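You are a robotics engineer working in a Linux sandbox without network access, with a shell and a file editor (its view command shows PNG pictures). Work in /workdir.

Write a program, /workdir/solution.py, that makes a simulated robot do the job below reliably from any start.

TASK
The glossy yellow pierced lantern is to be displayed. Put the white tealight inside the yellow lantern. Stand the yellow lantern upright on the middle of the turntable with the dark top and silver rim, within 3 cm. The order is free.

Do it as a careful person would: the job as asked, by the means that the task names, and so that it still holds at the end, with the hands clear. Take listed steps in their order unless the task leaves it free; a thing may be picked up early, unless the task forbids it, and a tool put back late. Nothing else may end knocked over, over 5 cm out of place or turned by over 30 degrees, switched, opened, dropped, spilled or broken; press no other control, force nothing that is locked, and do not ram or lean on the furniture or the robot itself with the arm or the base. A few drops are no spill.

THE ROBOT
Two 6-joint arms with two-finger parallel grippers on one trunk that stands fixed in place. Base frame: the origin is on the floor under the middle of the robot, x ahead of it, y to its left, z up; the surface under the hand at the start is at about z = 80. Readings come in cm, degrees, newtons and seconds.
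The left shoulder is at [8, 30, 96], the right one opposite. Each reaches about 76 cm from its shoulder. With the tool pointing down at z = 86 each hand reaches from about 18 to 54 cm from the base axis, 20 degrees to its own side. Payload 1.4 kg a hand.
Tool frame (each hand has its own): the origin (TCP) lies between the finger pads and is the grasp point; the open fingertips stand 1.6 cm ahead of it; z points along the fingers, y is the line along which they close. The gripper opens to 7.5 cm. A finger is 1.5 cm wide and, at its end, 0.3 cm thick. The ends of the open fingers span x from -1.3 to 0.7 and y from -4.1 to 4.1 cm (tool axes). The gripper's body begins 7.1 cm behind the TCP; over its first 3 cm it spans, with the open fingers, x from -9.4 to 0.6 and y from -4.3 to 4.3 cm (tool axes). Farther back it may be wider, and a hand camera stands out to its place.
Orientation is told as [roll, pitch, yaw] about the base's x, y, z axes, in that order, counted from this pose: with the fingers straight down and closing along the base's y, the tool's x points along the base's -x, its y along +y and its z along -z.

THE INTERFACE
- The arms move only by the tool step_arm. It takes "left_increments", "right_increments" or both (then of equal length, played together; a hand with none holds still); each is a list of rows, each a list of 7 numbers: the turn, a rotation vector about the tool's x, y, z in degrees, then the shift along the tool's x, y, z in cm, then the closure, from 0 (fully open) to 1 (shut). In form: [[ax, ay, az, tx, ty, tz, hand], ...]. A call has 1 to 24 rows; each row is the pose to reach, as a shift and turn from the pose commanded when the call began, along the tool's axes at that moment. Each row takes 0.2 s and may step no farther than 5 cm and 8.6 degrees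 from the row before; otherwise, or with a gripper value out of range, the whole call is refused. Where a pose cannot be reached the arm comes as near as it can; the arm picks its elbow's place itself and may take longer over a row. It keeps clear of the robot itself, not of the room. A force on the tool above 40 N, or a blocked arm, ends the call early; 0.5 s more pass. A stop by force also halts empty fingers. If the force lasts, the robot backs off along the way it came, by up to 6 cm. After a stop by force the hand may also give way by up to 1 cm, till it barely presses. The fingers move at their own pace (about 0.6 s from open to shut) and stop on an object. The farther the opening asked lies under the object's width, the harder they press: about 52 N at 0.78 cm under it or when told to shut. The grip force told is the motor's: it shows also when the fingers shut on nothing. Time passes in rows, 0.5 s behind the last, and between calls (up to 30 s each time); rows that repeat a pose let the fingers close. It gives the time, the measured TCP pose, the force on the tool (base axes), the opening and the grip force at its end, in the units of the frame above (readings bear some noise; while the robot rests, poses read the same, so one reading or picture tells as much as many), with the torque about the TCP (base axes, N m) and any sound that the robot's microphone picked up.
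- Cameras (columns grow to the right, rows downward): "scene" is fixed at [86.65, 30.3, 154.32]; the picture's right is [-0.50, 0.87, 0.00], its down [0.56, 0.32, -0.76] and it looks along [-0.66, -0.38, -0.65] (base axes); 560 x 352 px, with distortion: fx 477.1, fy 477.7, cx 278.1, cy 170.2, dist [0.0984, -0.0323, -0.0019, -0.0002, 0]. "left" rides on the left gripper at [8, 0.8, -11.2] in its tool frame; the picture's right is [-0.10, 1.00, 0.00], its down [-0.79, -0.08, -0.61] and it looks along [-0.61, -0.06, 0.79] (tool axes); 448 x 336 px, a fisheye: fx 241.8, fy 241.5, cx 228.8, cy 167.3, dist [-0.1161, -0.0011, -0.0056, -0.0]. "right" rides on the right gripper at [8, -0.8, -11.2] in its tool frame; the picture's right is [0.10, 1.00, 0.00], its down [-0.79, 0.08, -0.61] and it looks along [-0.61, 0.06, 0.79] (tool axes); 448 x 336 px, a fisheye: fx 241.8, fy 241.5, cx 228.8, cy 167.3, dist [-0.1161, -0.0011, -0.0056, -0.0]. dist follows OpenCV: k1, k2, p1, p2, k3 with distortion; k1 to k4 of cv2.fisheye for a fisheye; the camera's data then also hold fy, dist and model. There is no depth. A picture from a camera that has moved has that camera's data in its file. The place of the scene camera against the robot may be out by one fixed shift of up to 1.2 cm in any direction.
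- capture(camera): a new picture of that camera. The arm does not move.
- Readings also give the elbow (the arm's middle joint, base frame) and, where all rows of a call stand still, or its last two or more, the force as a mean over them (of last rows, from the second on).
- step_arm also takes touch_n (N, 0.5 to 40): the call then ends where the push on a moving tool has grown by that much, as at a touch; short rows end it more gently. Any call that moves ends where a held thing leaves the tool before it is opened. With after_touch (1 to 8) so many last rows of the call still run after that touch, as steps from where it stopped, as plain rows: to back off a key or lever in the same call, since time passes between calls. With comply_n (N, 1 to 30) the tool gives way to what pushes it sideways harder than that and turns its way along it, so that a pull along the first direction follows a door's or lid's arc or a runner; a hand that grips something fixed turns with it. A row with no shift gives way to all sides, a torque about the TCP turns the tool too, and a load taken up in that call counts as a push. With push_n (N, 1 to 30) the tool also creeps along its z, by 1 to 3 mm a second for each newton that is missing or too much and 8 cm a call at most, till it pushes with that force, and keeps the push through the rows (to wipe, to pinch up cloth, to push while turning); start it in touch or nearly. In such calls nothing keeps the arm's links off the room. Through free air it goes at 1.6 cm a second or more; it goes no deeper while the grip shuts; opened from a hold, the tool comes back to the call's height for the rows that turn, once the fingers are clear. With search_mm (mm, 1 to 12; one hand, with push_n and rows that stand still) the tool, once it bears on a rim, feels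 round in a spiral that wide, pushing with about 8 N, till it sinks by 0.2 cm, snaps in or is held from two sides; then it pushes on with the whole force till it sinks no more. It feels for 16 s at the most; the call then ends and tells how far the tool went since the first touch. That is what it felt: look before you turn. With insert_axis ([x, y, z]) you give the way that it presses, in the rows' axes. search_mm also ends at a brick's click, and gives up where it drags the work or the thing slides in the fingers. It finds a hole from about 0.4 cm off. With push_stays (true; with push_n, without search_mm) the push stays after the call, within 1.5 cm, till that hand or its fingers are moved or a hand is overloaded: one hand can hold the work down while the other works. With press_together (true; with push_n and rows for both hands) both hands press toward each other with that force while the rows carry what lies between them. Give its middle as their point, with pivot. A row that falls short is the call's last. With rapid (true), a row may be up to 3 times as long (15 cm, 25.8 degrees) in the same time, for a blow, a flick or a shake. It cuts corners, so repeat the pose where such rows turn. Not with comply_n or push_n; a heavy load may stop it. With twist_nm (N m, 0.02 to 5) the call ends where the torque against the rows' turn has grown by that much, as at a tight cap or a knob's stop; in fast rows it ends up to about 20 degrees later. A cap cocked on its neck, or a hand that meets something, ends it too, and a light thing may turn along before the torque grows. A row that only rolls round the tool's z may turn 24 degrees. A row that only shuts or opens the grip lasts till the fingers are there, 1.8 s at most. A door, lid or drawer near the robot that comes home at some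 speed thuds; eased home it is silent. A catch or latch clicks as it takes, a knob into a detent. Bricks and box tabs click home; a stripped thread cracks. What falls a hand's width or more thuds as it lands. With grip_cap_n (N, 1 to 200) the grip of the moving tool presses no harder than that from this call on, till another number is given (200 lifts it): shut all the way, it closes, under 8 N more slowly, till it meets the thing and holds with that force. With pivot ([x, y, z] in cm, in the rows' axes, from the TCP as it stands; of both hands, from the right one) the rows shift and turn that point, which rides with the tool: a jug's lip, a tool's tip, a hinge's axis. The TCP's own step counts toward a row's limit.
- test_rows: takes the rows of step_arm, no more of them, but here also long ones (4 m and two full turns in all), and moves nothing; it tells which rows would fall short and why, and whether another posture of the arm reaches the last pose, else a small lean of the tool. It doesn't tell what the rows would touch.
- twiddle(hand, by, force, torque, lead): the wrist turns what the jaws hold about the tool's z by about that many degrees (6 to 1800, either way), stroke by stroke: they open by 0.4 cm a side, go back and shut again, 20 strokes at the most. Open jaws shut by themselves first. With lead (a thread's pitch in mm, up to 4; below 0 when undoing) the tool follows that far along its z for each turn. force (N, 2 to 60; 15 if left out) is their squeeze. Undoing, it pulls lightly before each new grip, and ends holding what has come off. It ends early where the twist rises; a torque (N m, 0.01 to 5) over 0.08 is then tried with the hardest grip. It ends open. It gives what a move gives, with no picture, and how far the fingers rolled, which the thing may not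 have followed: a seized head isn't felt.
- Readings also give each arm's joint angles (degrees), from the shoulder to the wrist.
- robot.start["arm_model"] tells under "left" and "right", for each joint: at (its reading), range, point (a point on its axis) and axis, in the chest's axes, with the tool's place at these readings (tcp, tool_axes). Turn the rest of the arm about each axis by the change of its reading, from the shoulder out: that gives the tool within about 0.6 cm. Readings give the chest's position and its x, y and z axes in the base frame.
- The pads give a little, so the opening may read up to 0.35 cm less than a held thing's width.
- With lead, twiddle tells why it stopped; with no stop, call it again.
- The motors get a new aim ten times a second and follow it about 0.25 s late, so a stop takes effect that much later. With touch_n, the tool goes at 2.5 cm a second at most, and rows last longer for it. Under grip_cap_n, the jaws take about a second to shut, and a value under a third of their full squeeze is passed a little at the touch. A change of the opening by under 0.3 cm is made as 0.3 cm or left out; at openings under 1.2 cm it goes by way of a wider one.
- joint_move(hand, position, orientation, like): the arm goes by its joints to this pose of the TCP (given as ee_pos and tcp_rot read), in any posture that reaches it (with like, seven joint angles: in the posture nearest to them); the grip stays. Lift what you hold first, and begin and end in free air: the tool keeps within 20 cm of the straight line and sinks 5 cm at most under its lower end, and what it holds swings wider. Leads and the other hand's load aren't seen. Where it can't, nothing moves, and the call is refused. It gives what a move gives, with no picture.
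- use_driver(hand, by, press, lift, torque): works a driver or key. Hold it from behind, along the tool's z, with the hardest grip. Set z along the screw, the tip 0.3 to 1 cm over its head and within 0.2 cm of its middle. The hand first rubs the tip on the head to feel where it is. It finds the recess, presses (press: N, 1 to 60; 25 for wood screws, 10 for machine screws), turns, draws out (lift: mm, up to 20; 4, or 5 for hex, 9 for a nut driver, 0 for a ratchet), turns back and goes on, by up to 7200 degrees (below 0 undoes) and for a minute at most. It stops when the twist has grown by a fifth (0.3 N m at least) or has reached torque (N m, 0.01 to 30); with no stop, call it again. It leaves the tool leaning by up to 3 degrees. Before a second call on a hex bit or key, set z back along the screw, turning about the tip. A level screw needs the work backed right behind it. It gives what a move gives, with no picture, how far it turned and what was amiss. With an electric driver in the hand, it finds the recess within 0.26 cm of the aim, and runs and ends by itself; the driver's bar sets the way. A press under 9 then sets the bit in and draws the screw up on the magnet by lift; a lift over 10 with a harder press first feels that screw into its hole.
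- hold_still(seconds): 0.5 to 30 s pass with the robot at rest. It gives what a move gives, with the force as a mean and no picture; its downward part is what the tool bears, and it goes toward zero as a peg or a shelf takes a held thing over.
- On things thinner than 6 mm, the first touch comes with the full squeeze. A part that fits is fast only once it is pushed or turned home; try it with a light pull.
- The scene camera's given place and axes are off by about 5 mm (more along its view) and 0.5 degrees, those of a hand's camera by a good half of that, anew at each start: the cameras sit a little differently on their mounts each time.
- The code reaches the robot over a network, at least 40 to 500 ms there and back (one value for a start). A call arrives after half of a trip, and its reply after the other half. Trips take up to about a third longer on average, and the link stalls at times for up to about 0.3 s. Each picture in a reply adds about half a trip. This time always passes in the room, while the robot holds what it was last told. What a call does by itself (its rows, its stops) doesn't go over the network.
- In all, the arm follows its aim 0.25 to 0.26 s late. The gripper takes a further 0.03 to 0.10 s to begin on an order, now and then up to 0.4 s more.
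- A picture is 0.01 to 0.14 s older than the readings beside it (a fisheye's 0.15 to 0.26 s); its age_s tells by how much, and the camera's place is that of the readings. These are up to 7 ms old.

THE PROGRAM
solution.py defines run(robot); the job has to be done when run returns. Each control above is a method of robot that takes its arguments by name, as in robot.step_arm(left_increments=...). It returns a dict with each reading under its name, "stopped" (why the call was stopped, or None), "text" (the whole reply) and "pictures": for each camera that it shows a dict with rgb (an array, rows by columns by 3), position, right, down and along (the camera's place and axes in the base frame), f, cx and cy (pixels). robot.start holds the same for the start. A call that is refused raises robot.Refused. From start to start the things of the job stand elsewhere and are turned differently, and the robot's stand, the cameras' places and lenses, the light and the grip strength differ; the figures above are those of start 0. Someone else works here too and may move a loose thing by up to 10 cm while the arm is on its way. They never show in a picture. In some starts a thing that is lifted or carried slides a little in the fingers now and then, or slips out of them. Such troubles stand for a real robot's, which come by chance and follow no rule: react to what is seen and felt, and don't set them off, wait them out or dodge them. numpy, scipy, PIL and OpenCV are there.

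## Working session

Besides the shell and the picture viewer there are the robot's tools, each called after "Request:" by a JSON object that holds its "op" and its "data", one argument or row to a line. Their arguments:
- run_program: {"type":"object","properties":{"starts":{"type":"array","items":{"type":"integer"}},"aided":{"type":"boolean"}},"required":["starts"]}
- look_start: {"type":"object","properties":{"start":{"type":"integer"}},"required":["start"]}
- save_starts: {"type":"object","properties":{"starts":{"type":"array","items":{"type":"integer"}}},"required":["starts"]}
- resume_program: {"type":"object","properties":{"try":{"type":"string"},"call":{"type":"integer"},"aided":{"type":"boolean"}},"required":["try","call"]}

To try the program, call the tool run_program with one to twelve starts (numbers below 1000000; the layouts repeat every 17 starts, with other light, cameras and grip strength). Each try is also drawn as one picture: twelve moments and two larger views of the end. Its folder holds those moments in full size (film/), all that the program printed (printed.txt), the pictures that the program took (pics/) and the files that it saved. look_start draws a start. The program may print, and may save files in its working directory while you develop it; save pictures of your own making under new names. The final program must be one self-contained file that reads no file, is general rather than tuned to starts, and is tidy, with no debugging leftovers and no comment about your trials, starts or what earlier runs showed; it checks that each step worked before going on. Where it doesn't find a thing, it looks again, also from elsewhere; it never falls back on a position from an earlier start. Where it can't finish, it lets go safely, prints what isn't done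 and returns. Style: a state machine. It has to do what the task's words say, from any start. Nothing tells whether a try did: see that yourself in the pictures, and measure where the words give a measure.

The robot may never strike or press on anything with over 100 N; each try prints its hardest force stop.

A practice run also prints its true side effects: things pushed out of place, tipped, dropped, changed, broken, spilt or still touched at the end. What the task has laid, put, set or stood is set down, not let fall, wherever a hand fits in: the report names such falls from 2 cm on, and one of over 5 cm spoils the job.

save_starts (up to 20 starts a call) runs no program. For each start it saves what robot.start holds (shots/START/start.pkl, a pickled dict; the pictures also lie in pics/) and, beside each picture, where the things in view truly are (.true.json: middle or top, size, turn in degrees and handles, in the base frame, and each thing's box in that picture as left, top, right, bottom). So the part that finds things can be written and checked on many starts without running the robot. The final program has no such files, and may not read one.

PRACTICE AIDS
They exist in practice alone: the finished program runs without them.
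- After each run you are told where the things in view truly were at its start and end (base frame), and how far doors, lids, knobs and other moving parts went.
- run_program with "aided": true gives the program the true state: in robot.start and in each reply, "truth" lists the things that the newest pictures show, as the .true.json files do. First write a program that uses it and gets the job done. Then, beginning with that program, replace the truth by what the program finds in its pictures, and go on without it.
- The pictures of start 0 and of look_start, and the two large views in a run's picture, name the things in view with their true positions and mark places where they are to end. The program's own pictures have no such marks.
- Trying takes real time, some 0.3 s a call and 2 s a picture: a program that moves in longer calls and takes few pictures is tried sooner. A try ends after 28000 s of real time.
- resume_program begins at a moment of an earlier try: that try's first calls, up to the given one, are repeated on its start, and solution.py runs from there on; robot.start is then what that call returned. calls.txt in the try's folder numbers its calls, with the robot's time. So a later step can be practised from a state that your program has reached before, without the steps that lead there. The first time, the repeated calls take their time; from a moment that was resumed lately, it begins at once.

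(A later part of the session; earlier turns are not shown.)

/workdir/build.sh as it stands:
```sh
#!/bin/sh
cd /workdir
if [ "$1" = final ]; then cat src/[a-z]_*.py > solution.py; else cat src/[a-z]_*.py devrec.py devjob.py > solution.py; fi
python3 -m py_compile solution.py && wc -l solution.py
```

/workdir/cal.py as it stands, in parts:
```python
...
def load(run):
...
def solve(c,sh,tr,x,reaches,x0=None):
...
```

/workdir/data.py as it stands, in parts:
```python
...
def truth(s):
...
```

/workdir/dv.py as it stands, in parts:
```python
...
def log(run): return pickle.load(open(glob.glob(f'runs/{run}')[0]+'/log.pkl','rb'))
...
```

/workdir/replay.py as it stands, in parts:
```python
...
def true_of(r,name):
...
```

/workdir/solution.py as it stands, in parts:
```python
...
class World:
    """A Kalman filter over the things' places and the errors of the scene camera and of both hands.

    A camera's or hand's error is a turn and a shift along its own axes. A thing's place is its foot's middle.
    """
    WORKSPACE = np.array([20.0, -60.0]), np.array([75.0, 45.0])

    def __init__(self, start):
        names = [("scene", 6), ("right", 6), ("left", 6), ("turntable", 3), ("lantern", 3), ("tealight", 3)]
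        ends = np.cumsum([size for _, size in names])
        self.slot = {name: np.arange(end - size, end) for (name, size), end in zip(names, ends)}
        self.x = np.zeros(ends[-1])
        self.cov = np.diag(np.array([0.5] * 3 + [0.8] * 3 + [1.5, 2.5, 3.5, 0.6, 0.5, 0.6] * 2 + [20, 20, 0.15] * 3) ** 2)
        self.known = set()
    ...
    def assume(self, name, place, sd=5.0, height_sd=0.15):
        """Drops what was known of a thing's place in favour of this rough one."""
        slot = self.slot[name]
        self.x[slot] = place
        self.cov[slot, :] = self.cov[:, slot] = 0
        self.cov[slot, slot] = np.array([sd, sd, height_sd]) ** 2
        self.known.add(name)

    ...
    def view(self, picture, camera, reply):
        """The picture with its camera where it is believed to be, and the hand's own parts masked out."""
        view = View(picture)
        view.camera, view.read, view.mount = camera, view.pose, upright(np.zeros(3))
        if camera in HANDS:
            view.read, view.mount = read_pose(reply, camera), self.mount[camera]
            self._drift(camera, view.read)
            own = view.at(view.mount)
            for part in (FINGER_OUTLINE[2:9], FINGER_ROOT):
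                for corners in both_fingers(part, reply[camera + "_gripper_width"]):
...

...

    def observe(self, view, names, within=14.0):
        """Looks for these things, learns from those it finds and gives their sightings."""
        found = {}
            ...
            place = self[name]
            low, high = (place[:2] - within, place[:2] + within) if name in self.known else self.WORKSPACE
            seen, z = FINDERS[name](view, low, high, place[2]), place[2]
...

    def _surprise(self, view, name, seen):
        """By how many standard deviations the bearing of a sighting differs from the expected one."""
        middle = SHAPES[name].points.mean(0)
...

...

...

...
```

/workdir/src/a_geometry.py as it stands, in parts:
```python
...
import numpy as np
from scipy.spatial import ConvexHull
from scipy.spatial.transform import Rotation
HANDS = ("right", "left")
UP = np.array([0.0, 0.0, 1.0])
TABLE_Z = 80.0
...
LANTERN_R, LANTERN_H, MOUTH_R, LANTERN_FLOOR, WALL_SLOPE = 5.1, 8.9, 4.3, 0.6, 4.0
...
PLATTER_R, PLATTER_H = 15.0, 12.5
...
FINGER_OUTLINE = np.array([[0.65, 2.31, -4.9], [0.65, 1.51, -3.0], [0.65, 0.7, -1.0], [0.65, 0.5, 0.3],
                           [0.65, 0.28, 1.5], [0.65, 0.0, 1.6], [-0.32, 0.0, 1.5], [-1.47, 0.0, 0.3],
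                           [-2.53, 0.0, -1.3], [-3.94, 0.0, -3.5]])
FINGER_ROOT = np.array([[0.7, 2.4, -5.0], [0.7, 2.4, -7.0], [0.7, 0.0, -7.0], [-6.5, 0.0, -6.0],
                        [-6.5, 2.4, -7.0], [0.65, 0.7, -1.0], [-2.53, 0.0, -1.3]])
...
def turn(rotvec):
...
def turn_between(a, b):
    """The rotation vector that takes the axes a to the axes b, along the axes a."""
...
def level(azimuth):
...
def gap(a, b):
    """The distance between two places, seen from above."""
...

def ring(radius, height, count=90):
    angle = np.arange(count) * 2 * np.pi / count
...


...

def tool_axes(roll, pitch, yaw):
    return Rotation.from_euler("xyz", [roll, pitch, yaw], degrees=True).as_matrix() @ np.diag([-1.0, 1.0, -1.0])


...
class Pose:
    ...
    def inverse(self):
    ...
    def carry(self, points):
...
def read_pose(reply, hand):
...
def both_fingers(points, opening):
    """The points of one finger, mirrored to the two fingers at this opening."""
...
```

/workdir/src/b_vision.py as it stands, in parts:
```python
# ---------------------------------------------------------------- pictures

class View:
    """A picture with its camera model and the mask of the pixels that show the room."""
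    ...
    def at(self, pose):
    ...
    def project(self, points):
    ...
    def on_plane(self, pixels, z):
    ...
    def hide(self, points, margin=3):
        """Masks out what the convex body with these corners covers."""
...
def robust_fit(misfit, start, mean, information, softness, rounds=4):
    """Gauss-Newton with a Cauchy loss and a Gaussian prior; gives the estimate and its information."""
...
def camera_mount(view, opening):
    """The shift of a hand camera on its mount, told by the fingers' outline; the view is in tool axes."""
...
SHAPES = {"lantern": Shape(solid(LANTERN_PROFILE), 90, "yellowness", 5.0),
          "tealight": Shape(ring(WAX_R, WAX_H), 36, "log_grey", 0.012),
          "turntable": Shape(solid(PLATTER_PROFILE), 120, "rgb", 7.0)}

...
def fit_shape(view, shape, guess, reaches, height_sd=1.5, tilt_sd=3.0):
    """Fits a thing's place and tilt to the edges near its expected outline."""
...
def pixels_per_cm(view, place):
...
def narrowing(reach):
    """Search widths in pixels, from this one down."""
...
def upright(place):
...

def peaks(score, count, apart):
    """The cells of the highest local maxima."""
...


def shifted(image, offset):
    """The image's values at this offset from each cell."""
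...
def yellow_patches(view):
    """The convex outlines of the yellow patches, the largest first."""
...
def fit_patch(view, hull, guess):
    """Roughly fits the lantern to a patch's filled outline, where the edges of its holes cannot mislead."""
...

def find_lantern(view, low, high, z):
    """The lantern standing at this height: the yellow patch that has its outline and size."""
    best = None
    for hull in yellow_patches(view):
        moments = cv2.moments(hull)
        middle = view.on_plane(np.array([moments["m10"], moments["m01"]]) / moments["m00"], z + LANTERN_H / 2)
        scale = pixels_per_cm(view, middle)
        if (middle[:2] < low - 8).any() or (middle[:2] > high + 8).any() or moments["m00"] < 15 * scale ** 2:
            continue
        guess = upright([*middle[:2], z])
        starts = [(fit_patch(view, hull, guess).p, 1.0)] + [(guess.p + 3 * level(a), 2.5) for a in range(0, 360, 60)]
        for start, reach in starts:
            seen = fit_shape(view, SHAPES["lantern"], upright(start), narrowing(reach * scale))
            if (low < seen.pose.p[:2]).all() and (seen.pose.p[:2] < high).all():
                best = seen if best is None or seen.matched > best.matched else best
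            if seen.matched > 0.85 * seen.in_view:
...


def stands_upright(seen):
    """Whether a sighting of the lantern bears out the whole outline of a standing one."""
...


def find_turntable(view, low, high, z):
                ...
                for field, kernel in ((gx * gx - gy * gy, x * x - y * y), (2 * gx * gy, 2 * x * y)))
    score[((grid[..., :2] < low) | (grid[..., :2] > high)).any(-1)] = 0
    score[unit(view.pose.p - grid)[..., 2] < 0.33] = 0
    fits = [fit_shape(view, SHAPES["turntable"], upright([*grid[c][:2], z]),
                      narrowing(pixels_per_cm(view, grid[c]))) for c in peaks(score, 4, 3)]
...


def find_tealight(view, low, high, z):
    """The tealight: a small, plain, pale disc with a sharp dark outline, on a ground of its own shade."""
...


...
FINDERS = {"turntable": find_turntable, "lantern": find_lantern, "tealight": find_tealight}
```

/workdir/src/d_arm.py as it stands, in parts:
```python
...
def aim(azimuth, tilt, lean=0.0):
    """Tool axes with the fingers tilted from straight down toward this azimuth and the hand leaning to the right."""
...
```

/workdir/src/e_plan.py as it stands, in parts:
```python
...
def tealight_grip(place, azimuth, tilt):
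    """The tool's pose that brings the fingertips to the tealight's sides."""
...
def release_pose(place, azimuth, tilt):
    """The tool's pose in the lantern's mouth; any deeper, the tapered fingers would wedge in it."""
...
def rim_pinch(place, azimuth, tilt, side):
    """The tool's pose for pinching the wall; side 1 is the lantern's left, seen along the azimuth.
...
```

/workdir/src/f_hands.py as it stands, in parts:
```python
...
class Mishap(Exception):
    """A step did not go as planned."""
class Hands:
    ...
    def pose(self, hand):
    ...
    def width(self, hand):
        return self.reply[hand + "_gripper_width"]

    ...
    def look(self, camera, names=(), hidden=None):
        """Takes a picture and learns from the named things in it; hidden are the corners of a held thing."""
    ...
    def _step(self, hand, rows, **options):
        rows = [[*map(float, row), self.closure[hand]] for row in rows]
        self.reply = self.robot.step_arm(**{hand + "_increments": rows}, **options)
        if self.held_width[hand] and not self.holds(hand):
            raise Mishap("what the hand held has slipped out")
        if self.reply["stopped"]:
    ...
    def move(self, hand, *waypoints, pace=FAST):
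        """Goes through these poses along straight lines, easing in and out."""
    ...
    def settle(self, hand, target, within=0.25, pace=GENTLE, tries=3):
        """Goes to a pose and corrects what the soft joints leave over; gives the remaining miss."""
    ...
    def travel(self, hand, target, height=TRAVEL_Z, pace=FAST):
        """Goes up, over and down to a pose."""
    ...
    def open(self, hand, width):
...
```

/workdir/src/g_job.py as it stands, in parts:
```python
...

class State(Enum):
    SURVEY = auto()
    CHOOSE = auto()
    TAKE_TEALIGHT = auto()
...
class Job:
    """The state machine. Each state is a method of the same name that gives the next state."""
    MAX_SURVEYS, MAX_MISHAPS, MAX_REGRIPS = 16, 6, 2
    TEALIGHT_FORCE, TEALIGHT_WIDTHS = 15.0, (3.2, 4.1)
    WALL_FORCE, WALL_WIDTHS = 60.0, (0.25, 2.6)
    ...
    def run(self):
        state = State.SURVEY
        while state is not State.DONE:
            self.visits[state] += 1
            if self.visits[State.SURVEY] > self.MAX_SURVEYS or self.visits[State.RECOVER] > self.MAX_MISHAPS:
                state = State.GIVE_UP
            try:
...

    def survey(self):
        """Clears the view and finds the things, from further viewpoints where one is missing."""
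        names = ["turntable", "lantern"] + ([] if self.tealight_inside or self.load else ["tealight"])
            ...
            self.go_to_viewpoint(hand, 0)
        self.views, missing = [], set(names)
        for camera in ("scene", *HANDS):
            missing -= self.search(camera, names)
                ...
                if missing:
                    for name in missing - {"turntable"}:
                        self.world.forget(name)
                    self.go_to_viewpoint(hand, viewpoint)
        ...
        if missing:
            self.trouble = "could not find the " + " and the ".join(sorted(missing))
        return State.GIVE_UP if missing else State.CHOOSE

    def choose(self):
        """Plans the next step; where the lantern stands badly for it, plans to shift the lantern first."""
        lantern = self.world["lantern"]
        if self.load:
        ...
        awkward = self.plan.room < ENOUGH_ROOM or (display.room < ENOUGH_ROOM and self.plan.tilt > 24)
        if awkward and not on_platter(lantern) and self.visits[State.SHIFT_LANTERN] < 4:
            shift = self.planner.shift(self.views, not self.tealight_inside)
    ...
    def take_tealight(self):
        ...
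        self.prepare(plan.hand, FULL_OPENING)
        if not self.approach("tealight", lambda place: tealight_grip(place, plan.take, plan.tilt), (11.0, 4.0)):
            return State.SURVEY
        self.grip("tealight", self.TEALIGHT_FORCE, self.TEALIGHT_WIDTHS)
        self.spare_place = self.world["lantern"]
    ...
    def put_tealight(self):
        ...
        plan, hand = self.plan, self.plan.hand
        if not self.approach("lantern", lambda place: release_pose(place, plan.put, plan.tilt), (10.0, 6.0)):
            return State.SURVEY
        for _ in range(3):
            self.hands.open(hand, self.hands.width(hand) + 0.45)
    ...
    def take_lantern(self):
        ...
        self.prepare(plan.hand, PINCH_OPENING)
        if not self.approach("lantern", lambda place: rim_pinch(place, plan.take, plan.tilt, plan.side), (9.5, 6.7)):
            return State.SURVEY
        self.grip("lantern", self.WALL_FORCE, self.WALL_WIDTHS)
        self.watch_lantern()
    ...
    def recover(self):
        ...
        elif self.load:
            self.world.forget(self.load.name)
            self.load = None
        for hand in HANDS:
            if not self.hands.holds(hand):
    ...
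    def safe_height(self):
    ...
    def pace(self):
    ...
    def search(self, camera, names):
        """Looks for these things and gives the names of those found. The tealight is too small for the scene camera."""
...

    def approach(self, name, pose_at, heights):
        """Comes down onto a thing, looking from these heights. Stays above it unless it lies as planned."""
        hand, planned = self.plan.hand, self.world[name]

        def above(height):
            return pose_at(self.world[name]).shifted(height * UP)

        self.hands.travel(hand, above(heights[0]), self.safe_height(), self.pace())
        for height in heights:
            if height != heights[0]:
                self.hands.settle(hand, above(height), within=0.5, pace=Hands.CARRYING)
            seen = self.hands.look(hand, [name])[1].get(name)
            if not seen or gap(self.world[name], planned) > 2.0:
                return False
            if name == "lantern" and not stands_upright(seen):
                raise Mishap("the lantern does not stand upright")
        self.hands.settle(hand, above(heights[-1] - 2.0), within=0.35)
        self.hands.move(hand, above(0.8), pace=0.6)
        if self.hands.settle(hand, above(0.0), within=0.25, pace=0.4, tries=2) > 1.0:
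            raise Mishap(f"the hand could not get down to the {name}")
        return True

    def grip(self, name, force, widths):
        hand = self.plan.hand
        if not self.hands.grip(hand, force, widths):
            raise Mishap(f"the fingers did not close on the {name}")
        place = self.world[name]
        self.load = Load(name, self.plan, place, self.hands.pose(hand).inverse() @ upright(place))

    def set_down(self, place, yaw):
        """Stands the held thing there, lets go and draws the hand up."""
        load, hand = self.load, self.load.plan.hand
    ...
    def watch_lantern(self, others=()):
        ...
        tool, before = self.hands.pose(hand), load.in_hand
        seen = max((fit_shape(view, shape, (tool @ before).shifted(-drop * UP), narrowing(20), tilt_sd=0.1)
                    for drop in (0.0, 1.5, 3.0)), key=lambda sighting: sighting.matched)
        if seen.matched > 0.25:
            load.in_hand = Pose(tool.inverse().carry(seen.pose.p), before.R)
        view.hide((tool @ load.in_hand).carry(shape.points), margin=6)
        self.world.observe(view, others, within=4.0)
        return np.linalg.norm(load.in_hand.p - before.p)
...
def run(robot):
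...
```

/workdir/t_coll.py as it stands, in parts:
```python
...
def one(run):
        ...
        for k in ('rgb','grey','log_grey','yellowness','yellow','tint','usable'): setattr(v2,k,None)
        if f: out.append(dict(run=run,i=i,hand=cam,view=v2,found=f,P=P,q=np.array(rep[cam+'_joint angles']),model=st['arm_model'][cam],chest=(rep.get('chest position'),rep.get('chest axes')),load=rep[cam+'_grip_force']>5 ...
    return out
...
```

```bash
cd /workdir && cat > src/c_world.py <<'E'
# ---------------------------------------------------------------- what is known of the room

def joint_effects(model, angles):
    """How a degree more in each joint turns and shifts the tool, along the tool's axes."""
    link, axes, points = upright(np.zeros(3)), [], []
    for axis, point, change in zip(np.array(model["axis"]), np.array(model["point"]), np.subtract(angles, model["at"])):
        axes.append(link.R @ axis)
        points.append(link.carry(point))
        link = link @ Pose(point - turn(change * axis) @ point, turn(change * axis))
    to_tool = (link @ Pose(np.array(model["tcp"]), np.array(model["tool_axes"]).T)).inverse()
    axes, points = np.array(axes) @ to_tool.R.T, to_tool.carry(points)
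    return np.c_[axes, np.radians(1) * np.cross(points, axes)].T


class World:
    """A Kalman filter over the things' places and the errors of the scene camera and of both hands.

    A camera's error is a turn and a shift along its own axes. A hand's error is made up of lasting offsets
    in its joints and of a small turn and shift that change with its posture. A thing's place is its foot's middle.
    """
    WORKSPACE = np.array([20.0, -60.0]), np.array([75.0, 45.0])
    SCENE_SD = [0.5, 0.5, 0.5, 0.8, 0.8, 0.8]
    JOINT_SD = [1.2, 1.0, 1.0, 1.1, 1.7, 1.2, 3.0]
    POSTURE_SD = [0.5, 0.7, 0.5, 0.25, 0.25, 0.25]
    PIXEL_SD, EDGE_BIAS_SD = 2.0, 0.5

    def __init__(self, start):
        priors = {"scene": self.SCENE_SD, **{hand: self.JOINT_SD + self.POSTURE_SD for hand in HANDS},
                  **{name: [20.0, 20.0, 0.15] for name in FINDERS}}
        ends = np.cumsum([len(sd) for sd in priors.values()])
        self.slot = {name: np.arange(end - len(sd), end) for (name, sd), end in zip(priors.items(), ends)}
        self.x = np.zeros(ends[-1])
        self.cov = np.diag(np.concatenate(list(priors.values())) ** 2)
        self.known = set()
        self.arm_model = start["arm_model"]
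        self.effects = {"scene": np.eye(6)}
        self.posture = {hand: read_pose(start, hand) for hand in HANDS}
        self.mount = {}
        for name in FINDERS:
            self.x[self.slot[name][2]] = TABLE_Z
        for hand in HANDS:
            view = View(start["pictures"][hand])
            in_tool = self.posture[hand].inverse() @ view.pose
            self.mount[hand] = in_tool.shifted(camera_mount(view.at(in_tool), start[hand + "_gripper_width"]))
        self.follow(start)

    def __getitem__(self, name):
        return self.x[self.slot[name]].copy()

    def follow(self, reply):
        """Takes note of the arms' postures."""
        for hand in HANDS:
            self.effects[hand] = np.c_[joint_effects(self.arm_model[hand], reply[hand + "_joint angles"]), np.eye(6)]

    def error(self, name, values=None):
        twist = self.effects[name] @ (self[name] if values is None else values)
        return Pose(twist[3:], turn(twist[:3]))

    def assume(self, name, place, sd=5.0, height_sd=0.15):
        """Drops what was known of a thing's place in favour of this rough one."""
        slot = self.slot[name]
        self.x[slot] = place
        self.cov[slot, :] = self.cov[:, slot] = 0
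        self.cov[slot, slot] = np.array([sd, sd, height_sd]) ** 2
        self.known.add(name)

    def forget(self, name):
        self.assume(name, [*self[name][:2], TABLE_Z], sd=20.0)
        self.known.discard(name)

    def view(self, picture, camera, reply):
        """The picture with its camera where it is believed to be, and the hand's own parts masked out."""
        view = View(picture)
        view.camera, view.read, view.mount = camera, view.pose, upright(np.zeros(3))
        if camera in HANDS:
            view.read, view.mount = read_pose(reply, camera), self.mount[camera]
            self._drift(camera, view.read)
            own = view.at(view.mount)
            for part in (FINGER_OUTLINE[2:9], FINGER_ROOT):
                for corners in both_fingers(part, reply[camera + "_gripper_width"]):
                    own.hide(corners)
            own.hide([[x, y, z] for x in (0.9, -9) for y in (-5, 5) for z in (-6.1, -12)])
        view.pose = self._camera_pose(view, self[camera])
        return view

    def _camera_pose(self, view, values):
        return view.read @ self.error(view.camera, values) @ view.mount

    def _drift(self, hand, pose):
        """The farther a hand has moved, the less holds of what was learnt about its last posture."""
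        last, self.posture[hand] = self.posture[hand], pose
        way = np.linalg.norm(pose.p - last.p) + 0.3 * np.linalg.norm(turn_between(last.R, pose.R))
        kept, slot = np.exp(-0.1 - way / 25), self.slot[hand][-6:]
        self.x[slot] *= kept
        self.cov[slot, :] *= kept
        self.cov[:, slot] *= kept
        self.cov[slot, slot] += (1 - kept ** 2) * np.square(self.POSTURE_SD)

    def observe(self, view, names, within=14.0):
        """Looks for these things, learns from those it finds and gives their sightings."""
        found = {}
        for name in names:
            place = self[name]
            low, high = (place[:2] - within, place[:2] + within) if name in self.known else self.WORKSPACE
            seen, z = FINDERS[name](view, low, high, place[2]), place[2]
            if name == "lantern" and name not in self.known and "turntable" in self.known:
                middle = self["turntable"] + PLATTER_H * UP
                above = find_lantern(view, middle[:2] - PLATTER_R, middle[:2] + PLATTER_R, middle[2])
                if above and (not seen or abs(above.pose.p[2] - middle[2]) < abs(seen.pose.p[2] - z)):
                    seen, z = above, middle[2]
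            if not seen:
                continue
            if name not in self.known or self._surprise(view, name, seen) > 4.0:
                if name == "turntable" and name in self.known and seen.matched < 0.75:
                    continue
                self.assume(name, [*seen.pose.p[:2], z])
            found[name] = seen
        if found:
            self.learn(view, found)
        return found

    def _surprise(self, view, name, seen):
        """By how many standard deviations the bearing of a sighting differs from the expected one."""
        middle = SHAPES[name].points.mean(0)
        slots = np.r_[self.slot[view.camera], self.slot[name]]

        def pixel(x):
            return view.at(self._camera_pose(view, x[:-3])).project(x[-3:] + middle)

        x = self.x[slots]
        jacobian = np.stack([(pixel(x + 1e-3 * e) - pixel(x)) / 1e-3 for e in np.eye(len(x))], 1)
        floor = 0.15 * pixels_per_cm(view, seen.pose.p) + 1
        spread = jacobian @ self.cov[np.ix_(slots, slots)] @ jacobian.T + floor ** 2 * np.eye(2)
        miss = view.project(seen.pose.carry(middle)) - pixel(x)
        return np.sqrt(miss @ np.linalg.solve(spread, miss))

    def learn(self, view, found):
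        """Fits the camera's error and the things' places to the edges; each outline may look a little wider or narrower."""
        slots = np.concatenate([self.slot[name] for name in (view.camera, *found)])
        size, count = len(self.slot[view.camera]), len(slots)

        def misfit(x):
            moved = view.at(self._camera_pose(view, x[:size]))
            return np.concatenate([seen.misfit(moved, upright(place)) + bias for seen, place, bias
                                   in zip(found.values(), x[size:count].reshape(-1, 3), x[count:])]) / self.PIXEL_SD

        before = self.cov[np.ix_(slots, slots)]
        mean = np.r_[self.x[slots], np.zeros(len(found))]
        information = np.linalg.inv(block_diag(before, self.EDGE_BIAS_SD ** 2 * np.eye(len(found))))
        x, _ = robust_fit(misfit, mean, mean, information, 5.0, rounds=3)
        x, total = robust_fit(misfit, x, mean, information, 0.8 / self.PIXEL_SD)
        gain = self.cov[:, slots] @ information[:count, :count]
        self.x += gain @ (x - mean)[:count]
        self.cov += gain @ (np.linalg.inv(total)[:count, :count] - before) @ gain.T
        view.pose = self._camera_pose(view, self[view.camera])


E
python3 - <<'E'
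p='/workdir/src/a_geometry.py'; s=open(p).read()
s=s.replace("from scipy.spatial import ConvexHull","from scipy.linalg import block_diag\nfrom scipy.spatial import ConvexHull")
open(p,'w').write(s)
p='/workdir/src/b_vision.py'; s=open(p).read()
old=s[s.index('    fits = [fit_shape(view, SHAPES["turntable"]'):s.index('def find_tealight')]
s=s.replace(old,'''    places = [np.r_[grid[c][:2], z] for c in peaks(score, 4, 3)]
    best = best_fit(view, SHAPES["turntable"], places, 1.0)
    if best and best.matched > 0.25:
        middle = np.r_[best.pose.p[:2], z]
        around = [middle + far * level(a) for far in (2, 4) for a in range(0, 360, 60)]
        best = best_fit(view, SHAPES["turntable"], [best.pose.p] + around, 1.0)
    return best if best and best.matched > max(0.4, 0.68 * best.in_view) else None


''')
s=s.replace('''def peaks(score''','''def best_fit(view, shape, places, reach):
    """The best of the fits that start at these places and search so many cm wide; the first good one will do."""
    best = None
    for place in places:
        seen = fit_shape(view, shape, upright(place), narrowing(reach * pixels_per_cm(view, place)))
        best = seen if best is None or seen.matched > best.matched else best
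        if best.matched > max(0.5, 0.85 * best.in_view):
            break
    return best


def peaks(score''')
old=s[s.index('def find_lantern'):s.index('def stands_upright')]
s=s.replace(old,'''def find_lantern(view, low, high, z):
    """The lantern standing at this height: the yellow patch that has its outline and size."""
    fits = []
    for hull in yellow_patches(view):
        moments = cv2.moments(hull)
        middle = view.on_plane(np.array([moments["m10"], moments["m01"]]) / moments["m00"], z + LANTERN_H / 2)
        if within(middle, low - 8, high + 8) and moments["m00"] > 15 * pixels_per_cm(view, middle) ** 2:
            rough = np.r_[middle[:2], z]
            around = [rough + 3 * level(a) for a in range(0, 360, 60)]
            fits.append(best_fit(view, SHAPES["lantern"], [fit_patch(view, hull, upright(rough)).p] + around, 2.0))
    best = max((seen for seen in fits if within(seen.pose.p, low, high)), key=lambda seen: seen.matched, default=None)
    return best if best and best.matched > max(0.3, 0.45 * best.in_view) else None


''')
s=s.replace("score[((grid[..., :2] < low) | (grid[..., :2] > high)).any(-1)] = 0","score[~within(grid, low, high)] = 0")
open(p,'w').write(s)
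p='/workdir/src/a_geometry.py'; s=open(p).read()
s=s.replace('''def ring(radius''','''def within(places, low, high):
    return ((places[..., :2] > low) & (places[..., :2] < high)).all(-1)


def ring(radius''')
open(p,'w').write(s)
p='/workdir/src/c_world.py'; s=open(p).read()
s=s.replace("names, within=14.0","names, reach=14.0").replace("(place[:2] - within, place[:2] + within)","(place[:2] - reach, place[:2] + reach)")
open(p,'w').write(s)
p='/workdir/src/g_job.py'; s=open(p).read()
s=s.replace("others, within=4.0","others, reach=4.0")
open(p,'w').write(s)
p='/workdir/src/f_hands.py'; s=open(p).read()
s=s.replace('''rows}, **options)
''','''rows}, **options)
        self.world.follow(self.reply)
''')
open(p,'w').write(s)
E
cat > t_replay.py <<'E'
"""all captures of logged runs; compare with the truth"""
from replay import *
from multiprocessing import Pool
def one(run):
    out=[]; L=log(run); st=L[0][1]; w=World(st); T=truth(int(run.split('start')[1])%17); washeld=False
    w.observe(w.view(st['pictures']['scene'],'scene',st),['turntable','lantern'])
    for i,(tag,r,rep) in enumerate(L[:125]):
        if not tag.startswith('cap'): continue
        w.follow(rep)
        cam=tag.split()[1]; v=w.view(r['pictures'][cam],cam,rep); c=true_of(r,'lantern')
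        held=any(rep[h+'_gripper_width']<2.0 for h in HANDS)
        if held: washeld=True; continue
        far=cam=='scene' or rep[cam+'_ee_pos'][2]>102
        names=['turntable','lantern'] if far else ['lantern']
        if c is not None and washeld: w.assume('lantern',[c[0]+.5,c[1]-.5,80 if c[2]<90 else 92.5],sd=1); washeld=False
        before=w['lantern']
        f=w.observe(v,names)
        for n in names:
            t=T['turntable'] if n=='turntable' else c
            s=f.get(n)
            out.append((run,i,cam,n,None if not s or t is None else (gap(s.pose.p,t),gap(w[n],t),s.matched,s.in_view,np.degrees(np.arccos(s.pose.R[2,2])),np.linalg.norm(s.pose.p-before) if n=='lantern' and not far and s.in_view>.6 else np.nan),t is not None))
    return out
if __name__=='__main__':
    runs=[d[5:] for a in sys.argv[1:] for d in sorted(glob.glob(f'runs/{a}_*'))]
    R=sum(Pool(2).map(one,runs),[]); pickle.dump(R,open('my/rep.pkl','wb'))
    for n in ('lantern','turntable'):
        for cam in ('scene','right','left'):
            X=[r for r in R if r[3]==n and r[2]==cam and r[5]]; A=np.array([r[4] for r in X if r[4]])
            print(n,cam,len(X),'found',len(A),'seen err',A[:,0].max().round(1),'est err',np.percentile(A[:,1],[50,90,100]),'ratio',np.percentile(A[:,2]/A[:,3],[0,2,10,50]),'tilt',A[:,4].max().round(1),'innov',np.nanpercentile(np.r_[A[:,5],0],[50,90,100]))
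    for r in R:
        if r[4] and (r[4][1]>1.6 or r[4][0]>3.5 or r[4][5]>1.5): print(r[:4],r[4] and np.array(r[4]))
E
time python3 t_replay.py 008 009 | head -60
```

```text
lantern scene 77 found 72 seen err 2.9 est err [0.85 1.31 2.7 ] ratio [0.59 0.61 0.84 0.97] tilt 2.6 innov [0. 0. 0.]
lantern right 141 found 132 seen err 3.5 est err [0.59 1.18 1.46] ratio [0.73 0.82 0.86 0.99] tilt 3.8 innov [0.24 0.83 2.18]
lantern left 134 found 133 seen err 4.2 est err [0.68 1.3  1.95] ratio [0.59 0.68 0.79 0.98] tilt 4.9 innov [0.27 0.98 3.37]
turntable scene 77 found 57 seen err 3.8 est err [0.85 1.6  3.75] ratio [0.7  0.82 0.85 0.91] tilt 4.3 innov [0. 0. 0.]
turntable right 68 found 58 seen err 5.3 est err [0.91 1.58 2.6 ] ratio [0.69 0.7  0.86 0.93] tilt 3.3 innov [0. 0. 0.]
turntable left 78 found 65 seen err 3.1 est err [0.79 1.46 2.21] ratio [0.68 0.7  0.75 0.85] tilt 4.1 innov [0. 0. 0.]
('008_start0', 6, 'right', 'turntable') [3.54 0.52 0.82 0.92 2.39  nan]
('008_start0', 7, 'left', 'lantern') [4.18 0.29 1.   1.   2.71  nan]
('008_start0', 40, 'left', 'lantern') [1.65 0.4  0.77 0.79 1.54 2.04]
('008_start8', 11, 'right', 'lantern') [2.29 0.66 0.77 0.82 2.42 2.18]
('008_start8', 84, 'left', 'lantern') [1.65 0.22 0.68 0.69 2.09 1.59]
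('009_start10', 3, 'scene', 'turntable') [3.79 3.75 1.   1.   0.89  nan]
('009_start10', 3, 'scene', 'lantern') [2.21 2.7  1.   1.   2.58  nan]
('009_start10', 4, 'right', 'turntable') [0.85 2.6  0.86 0.94 1.15  nan]
('009_start10', 31, 'scene', 'turntable') [2.71 1.97 1.   1.   0.87  nan]
('009_start10', 32, 'right', 'turntable') [1.58 1.88 0.94 1.   0.33  nan]
('009_start12', 5, 'left', 'turntable') [2.18 2.21 0.78 0.85 1.2   nan]
('009_start12', 5, 'left', 'lantern') [1.64 1.95 0.71 1.   1.67  nan]
('009_start12', 9, 'left', 'lantern') [1.85 1.29 0.61 0.64 2.75 3.05]
('009_start12', 11, 'scene', 'turntable') [1.58 1.61 0.88 1.   0.02  nan]
('009_start15', 4, 'right', 'turntable') [5.3  0.54 0.76 1.   2.89  nan]
('009_start15', 26, 'right', 'lantern') [1.65 0.58 0.89 1.   3.28 1.52]
('009_start2', 5, 'left', 'turntable') [3.11 2.03 0.72 0.83 0.67  nan]
('009_start2', 5, 'left', 'lantern') [3.8  0.85 0.98 1.   2.05  nan]
('009_start2', 31, 'right', 'turntable') [0.98 1.97 0.88 1.   0.87  nan]
('009_start4', 3, 'scene', 'turntable') [1.36 2.01 0.93 1.   0.86  nan]
('009_start4', 3, 'scene', 'lantern') [2.15 1.96 0.99 1.   1.48  nan]
('009_start5', 3, 'scene', 'turntable') [2.91 2.61 0.78 0.83 0.55  nan]
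('009_start5', 3, 'scene', 'lantern') [1.22 2.45 0.7  1.   0.83  nan]
('009_start5', 4, 'right', 'turntable') [1.32 1.79 0.73 1.   3.34  nan]
('009_start5', 65, 'left', 'lantern') [2.35 0.98 0.72 0.73 3.06 3.37]
('009_start5', 111, 'scene', 'turntable') [1.56 1.61 0.8  0.83 0.17  nan]
('009_start5', 112, 'right', 'turntable') [1.52 1.61 0.9  1.   0.57  nan]
('009_start5', 120, 'left', 'turntable') [1.53 1.61 0.77 0.83 0.83  nan]
('009_start6', 4, 'right', 'turntable') [3.57 1.39 0.69 1.   1.01  nan]
real	0m18.778s
user	0m35.348s
sys	0m0.702s
```

```bash
cd /workdir && python3 - <<'E'
p='src/g_job.py'; s=open(p).read()
def rep(a,b,n=1):
    global s
    assert s.count(a)==n,(a,s.count(a)); s=s.replace(a,b)
rep('''class State(Enum):
    SURVEY''','''class State(Enum):
    GLANCE = auto()
    SURVEY''')
rep('''    MAX_SURVEYS, MAX_MISHAPS, MAX_REGRIPS = 16, 6, 2
''','''    MAX_VISITS = {State.SURVEY: 16, State.CHOOSE: 24, State.RECOVER: 6}
    MAX_SHIFTS, MAX_REGRIPS = 4, 2
''')
rep('''        state = State.SURVEY
        while''','''        state = State.GLANCE
        while''')
rep('''            if self.visits[State.SURVEY] > self.MAX_SURVEYS or self.visits[State.RECOVER] > self.MAX_MISHAPS:
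''','''            if any(self.visits[counted] > most for counted, most in self.MAX_VISITS.items()):
''')
rep('''    def survey(self):
''','''    def glance(self):
        """Looks at the room before the arms come into the scene camera's way."""
        self.search("scene", ["turntable", "lantern"])
        return State.SURVEY

    def survey(self):
''')
rep('''        self.views, missing = [], set(names)
''','''        self.views, missing = [], set(names if self.visits[State.SURVEY] == 1 else names[1:])
''')
rep('''                    for name in missing - {"turntable"}:
''','''                    for name in missing:
''')
rep('''            self.trouble = "could not find the " + " and the ".join(sorted(missing))
        return State.GIVE_UP if missing else State.CHOOSE
''','''            self.trouble = "could not find the " + " and the ".join(sorted(missing))
            return State.GIVE_UP
        if "tealight" in names and gap(self.world["tealight"], self.world["lantern"]) < MOUTH_R:
            self.tealight_inside = True
        return State.CHOOSE
''')
rep("self.visits[State.SHIFT_LANTERN] < 4","self.visits[State.SHIFT_LANTERN] < self.MAX_SHIFTS")
rep('''        if not self.approach("tealight", lambda place: tealight_grip(place, plan.take, plan.tilt), (11.0, 4.0)):
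            return State.SURVEY
''','''        instead = self.approach("tealight", lambda place: tealight_grip(place, plan.take, plan.tilt), (11.0, 4.0))
        if instead:
            return instead
''')
rep('''        if not self.approach("lantern", lambda place: release_pose(place, plan.put, plan.tilt), (10.0, 6.0)):
            return State.SURVEY
''','''        instead = self.approach("lantern", lambda place: release_pose(place, plan.put, plan.tilt), (10.0, 6.0))
        if instead:
            return instead
''')
rep('''        if not self.approach("lantern", lambda place: rim_pinch(place, plan.take, plan.tilt, plan.side), (9.5, 6.7)):
            return State.SURVEY
''','''        instead = self.approach("lantern", lambda place: rim_pinch(place, plan.take, plan.tilt, plan.side), (9.5, 6.7))
        if instead:
            return instead
''')
rep('''        """Comes down onto a thing, looking from these heights. Stays above it unless it lies as planned."""
''','''        """Comes down onto a thing, looking from these heights. Where it does not lie as planned,
        the hand stays above it and the state to go on with is given."""
''')
rep('''            if not seen or gap(self.world[name], planned) > 2.0:
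                return False
            if name == "lantern" and not stands_upright(seen):
                raise Mishap("the lantern does not stand upright")
''','''            if not seen:
                print(f"The {name} is not where it was; looking for it.")
                return State.SURVEY
            if gap(self.world[name], planned) > 2.0:
                return State.CHOOSE
            if name == "lantern" and not stands_upright(seen):
                raise Mishap("the lantern does not stand upright")
''')
rep('''            raise Mishap(f"the hand could not get down to the {name}")
        return True
''','''            raise Mishap(f"the hand could not get down to the {name}")
        return None
''')
rep('''            self.world.forget(self.load.name)
            self.load = None
''','''            self.world.forget(self.load.name)
            self.load, self.tealight_inside = None, False
''')
rep('''        seen = max((fit_shape(view, shape, (tool @ before).shifted(-drop * UP), narrowing(20), tilt_sd=0.1)
                    for drop in (0.0, 1.5, 3.0)), key=lambda sighting: sighting.matched)
''','''        guesses = [(tool @ before).shifted(-drop * UP) for drop in (0.0, 1.5, 3.0)]
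        guesses += [fit_patch(view, hull, guesses[0]) for hull in yellow_patches(view)[:1]]
        seen = max((fit_shape(view, shape, guess, narrowing(20), tilt_sd=0.1) for guess in guesses),
                   key=lambda sighting: sighting.matched)
''')
open(p,'w').write(s)
E
cat > summ.py <<'E'
import sys, glob, re
import numpy as np
for d in sorted(glob.glob(f'runs/{sys.argv[1]}_*'), key=lambda s:int(s.split('start')[1])):
    out=[]; last={}; held=False; F=0
    for l in open(d+'/dev.txt'):
        if l.startswith('== plan'): p=l.split(); out.append(f"[{p[3][0]}{p[5]} {p[11]}]")
        elif l.startswith('== in_hand'): out.append(l.split()[3])
        elif l.startswith('== pale'): out.append('pale'+'/'.join(f'{float(x):.0f}' for x in re.findall(r'[\d.]+',l)))
        elif l.startswith('== EXC'): out.append('!!'+l[14:60].strip())
        elif l.startswith('=='):
            n=l.split()[1]
            if n not in('CHOOSE','GLANCE'): out.append(''.join(w[:2 if i==0 else 1] for i,w in enumerate(n.split('_'))))
        elif 'out of reach' in l: out.append('OOR')
        m=re.search(r' w ([\d.]+) ([-\d.]+)',l)
        if m and l[0].isdigit():
            washeld=held; held=float(m.group(2))>5
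            for n,c in re.findall(r'(tea|lan)\[([^\]]*)\]',l):
                c=np.array(eval(c))
                if n in last and not held and not washeld and np.linalg.norm(c-last[n])>1: out.append(f'MOVED-{n}{np.linalg.norm(c-last[n]):.1f}@{l.split()[0]}')
                last[n]=c
    print(d[5:], ' '.join(out)[:420])
E
python3 summ.py 008; python3 summ.py 009 | grep -o "^009_start[0-9]*\|MOVED[^ ]*" | tr '\n' ' '; ./build.sh && python3 t_plan.py
```

```text
009_start2 009_start4 009_start5 009_start6 MOVED-tea5.9@8 MOVED-tea3.5@10 009_start7 009_start10 009_start12 009_start15 MOVED-tea5.7@8 MOVED-tea3.8@10 1380 solution.py
0 27.0 | r tilt 20 take -1 put 28 side 0 room 5.2 | l tilt 35 take -56 put -26 side -1 room 3.0 0.05 
1 26.7 | r tilt 32 take 18 put 20 side 0 room 1.6 | l tilt 50 take -46 put -16 side -1 room -2.4 0.05 | shift ('r tilt 35 take 20 put 23 side 1 room 3.5', array([ 51.7 , -10.15,  80.  ]), array([ 57.5, -11.7,  80. ])) 1.7
2 29.7 | r tilt 20 take -3 put 14 side 0 room 4.7 | l tilt 50 take -64 put -23 side -1 room -0.1 0.05 | shift ('r tilt 20 take 14 put 23 side 1 room 3.8', array([ 40.87, -15.4 ,  80.  ]), array([ 47.8, -19.4,  80. ])) 3.8
3 26.8 | r tilt 20 take 2 put 25 side 0 room 5.3 | l tilt 45 take -46 put -18 side -1 room 2.9 0.05 
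4 25.2 | r tilt 32 take 58 put 28 side 0 room 2.3 | l tilt 45 take -45 put -18 side -1 room 2.9 0.05 
5 21.8 | r tilt 20 take 11 put 55 side 0 room 3.1 | l tilt 45 take -40 put -23 side -1 room 1.1 0.05 | shift ('r tilt 20 take 13 put 30 side -1 room 3.0', array([45.1, -7.3, 80. ]), array([45.1, -3.3, 80. ])) 2.3
6 24.6 | r tilt 20 take 42 put 30 side 0 room 2.9 | l tilt 40 take -46 put -18 side -1 room 3.4 0.05 
7 23.1 | r tilt 20 take 45 put 31 side 0 room 3.1 | l tilt 40 take -51 put -18 side -1 room 2.4 0.05 
8 18.4 | l tilt 36 take -50 put -1 side 0 room -0.8 | l tilt 50 take -22 put -11 side -1 room -2.3 0.05 | shift ('r tilt 45 take 25 put 36 side -1 room 2.9', array([44.71, -1.51, 80.  ]), array([56.3,  1.6, 80. ])) 2.1
9 18.8 | r tilt 24 take -14 put 76 side 0 room 1.7 | l tilt 50 take -28 put -23 side -1 room -1.9 0.05 | shift ('r tilt 20 take -8 put 26 side -1 room 3.0', array([ 39.64, -13.4 ,  80.  ]), array([48.3, -8.4, 80. ])) 0.5
10 19.5 | r tilt 28 take 4 put 64 side 0 room 2.4 | l tilt 45 take -37 put -23 side -1 room -1.2 0.05 | shift ('r tilt 20 take -6 put 25 side -1 room 3.1', array([ 41.8, -13.3,  80. ]), array([44.8, -8.1, 80. ])) 1.3
11 28.3 | r tilt 20 take -2 put 36 side 0 room 3.3 | l tilt 35 take -46 put -12 side 1 room 3.3 0.05 
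12 18.9 | r tilt 36 take 16 put 56 side 0 room 1.5 | l tilt 45 take -25 put -11 side -1 room -1.8 0.05 | shift ('l tilt 35 take -25 put -38 side -1 room 3.1', array([46.3, -1.1, 80. ]), array([51.5,  1.9, 80. ])) 2.3
13 27.5 | r tilt 20 take -11 put 20 side 0 room 5.3 | l tilt 50 take -55 put -21 side -1 room 2.2 0.05 
14 20.1 | r tilt 28 take 4 put 60 side 0 room 2.8 | l tilt 45 take -38 put -23 side -1 room -0.6 0.04 | shift ('r tilt 20 take 4 put 31 side -1 room 2.9', array([45.57, -6.03, 80.  ]), array([48.4, -3.2, 80. ])) 2.3
15 22.1 | r tilt 20 take -9 put 62 side 0 room 3.0 | l tilt 35 take -46 put -20 side -1 room 1.4 0.04 | shift ('r tilt 20 take 34 put 39 side -1 room 3.1', array([35.3, -6.4, 80. ]), array([41.3, -6.4, 80. ])) 1.8
16 20.8 | r tilt 28 take -17 put 34 side 0 room 2.8 | l tilt 45 take -40 put -26 side -1 room 0.1 0.04 | shift ('r tilt 20 take 27 put 29 side -1 room 3.0', array([ 38.4 , -12.15,  80.  ]), array([ 44.2, -10.6,  80. ])) 3.2Traceback (most recent call last):
  File "/workdir/summ.py", line 6, in <module>
    if l.startswith('== plan'): p=l.split(); out.append(f"[{p[3][0]}{p[5]} {p[11]}]")
                                                                            ~^^^^
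IndexError: list index out of range
```

```bash
cd /workdir && for s in 6 15; do grep -v "miss\|saw" runs/009_start$s/dev.txt | cut -c1-200 | sed -n 9,18p; done
```

```text
== TAKE_TEALIGHT
6 r 14 [-12.02  10.08  20.24   0.  ]  -> [49.99, -18.71, 92.34] [0.0, -20.0, 48.1] F [1.2, -0.7, 1.5] w 7.5 0.0   t 10.5 tea[51.7, -18.6, 80.8]/0 lan[43.4, -8.1, 84.5]/0
7 capture right log 7 tea[51.7, -18.6, 80.8]/0 lan[43.4, -8.1, 84.5]/0
8 r 5 [ 1.28 -1.03  6.69  0.  ]  -> [51.27, -18.28, 85.85] [0.3, -18.9, 49.3] F [-0.7, -0.4, 1.6] w 7.5 0.0   t 12.6 tea[52.0, -24.5, 80.9]/0 lan[43.4, -8.1, 84.5]/0
9 capture right log 9 tea[52.2, -28.0, 80.8]/0 lan[43.4, -8.1, 84.5]/0
== SURVEY
10 r 15 [ 14.3    6.56 -25.44   0.  ]  -> [32.79, -30.39, 104.79] [-0.1, -19.9, 5.7] F [2.9, 0.8, 2.4] w 7.5 0.0   t 16.7 tea[52.2, -28.0, 80.8]/0 lan[43.4, -8.1, 84.5]/0
11 capture scene log 11 tea[52.2, -28.0, 80.8]/0 lan[43.4, -8.1, 84.5]/0
12 capture right log 12 tea[52.2, -28.0, 80.8]/0 lan[43.4, -8.1, 84.5]/0
13 capture left log 13 tea[52.2, -28.0, 80.8]/0 lan[43.4, -8.1, 84.5]/0
== TAKE_TEALIGHT
6 r 10 [-7.21 -6.83 15.86  0.  ]  -> [45.32, -35.59, 94.48] [-1.4, -24.8, -8.7] F [0.9, 0.2, 1.5] w 7.51 0.0   t 9.1 tea[44.6, -35.8, 80.8]/0 lan[41.3, -6.4, 84.5]/0
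7 capture right log 7 tea[44.6, -35.8, 80.8]/0 lan[41.3, -6.4, 84.5]/0
8 r 5 [ 3.7  -0.43  6.55  0.  ]  -> [44.41, -35.94, 87.06] [-1.8, -23.8, -9.0] F [-5.8, 0.8, -0.3] w 7.51 0.1   t 11.1 tea[49.8, -33.4, 80.8]/0 lan[41.3, -6.4, 84.5]/0
9 capture right log 9 tea[50.0, -33.3, 80.9]/0 lan[41.3, -6.4, 84.5]/0
== SURVEY
10 r 11 [  3.57   2.85 -23.32   0.  ]  -> [32.82, -30.85, 106.46] [-1.9, -25.6, 4.0] F [2.2, -0.6, -0.4] w 7.51 0.1   t 14.2 tea[53.2, -31.8, 80.8]/0 lan[41.3, -6.4, 84.5]/0
11 capture scene log 11 tea[53.2, -31.8, 80.8]/0 lan[41.3, -6.4, 84.5]/0
12 capture right log 12 tea[53.2, -31.8, 80.8]/0 lan[41.3, -6.4, 84.5]/0
13 capture left log 13 tea[53.2, -31.8, 80.8]/0 lan[41.3, -6.4, 84.5]/0
```

```bash
cd /workdir && python3 - <<'E'
p='src/g_job.py'; s=open(p).read()
old=s[s.index('    def approach('):s.index('    def grip(self')]
s=s.replace(old,'''    def approach(self, name, pose_at, heights):
        """Comes down onto a thing, looking from each of these heights and correcting the aim.

        Where the thing does not lie as planned, the hand stays above it and the state to go on with is given.
        """
        hand, planned = self.plan.hand, self.world[name]

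        def above(height):
            return pose_at(self.world[name]).shifted(height * UP)

        self.hands.travel(hand, above(heights[0]), self.safe_height(), self.pace())
        for height, precision in zip(heights, (None, 0.5, 0.35)):
            if precision:
                self.hands.settle(hand, above(height), within=precision, pace=1.5)
            seen = self.hands.look(hand, [name])[1].get(name)
            off = gap(self.world[name], planned)
            if not seen or off > 4.0:
                print(f"The {name} is not where it was; looking for it.")
                return State.SURVEY
            if off > 2.0:
                return State.CHOOSE
            if name == "lantern" and not stands_upright(seen):
                raise Mishap("the lantern does not stand upright")
        if gap(self.hands.pose(hand).p, above(0.0).p) > 0.4:
            self.hands.settle(hand, above(heights[-1]), within=0.35)
        self.hands.move(hand, above(0.8), pace=0.6)
        if self.hands.settle(hand, above(0.0), within=0.25, pace=0.4, tries=2) > 1.0:
            raise Mishap(f"the hand could not get down to the {name}")
        return None

''')
s=s.replace("(11.0, 4.0))","(11.0, 5.0, 2.5))").replace("(10.0, 6.0))","(10.0, 6.5, 4.5))").replace("(9.5, 6.7))","(9.5, 7.0, 5.2))")
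open(p,'w').write(s)
E
./build.sh
```

```text
1384 solution.py
```

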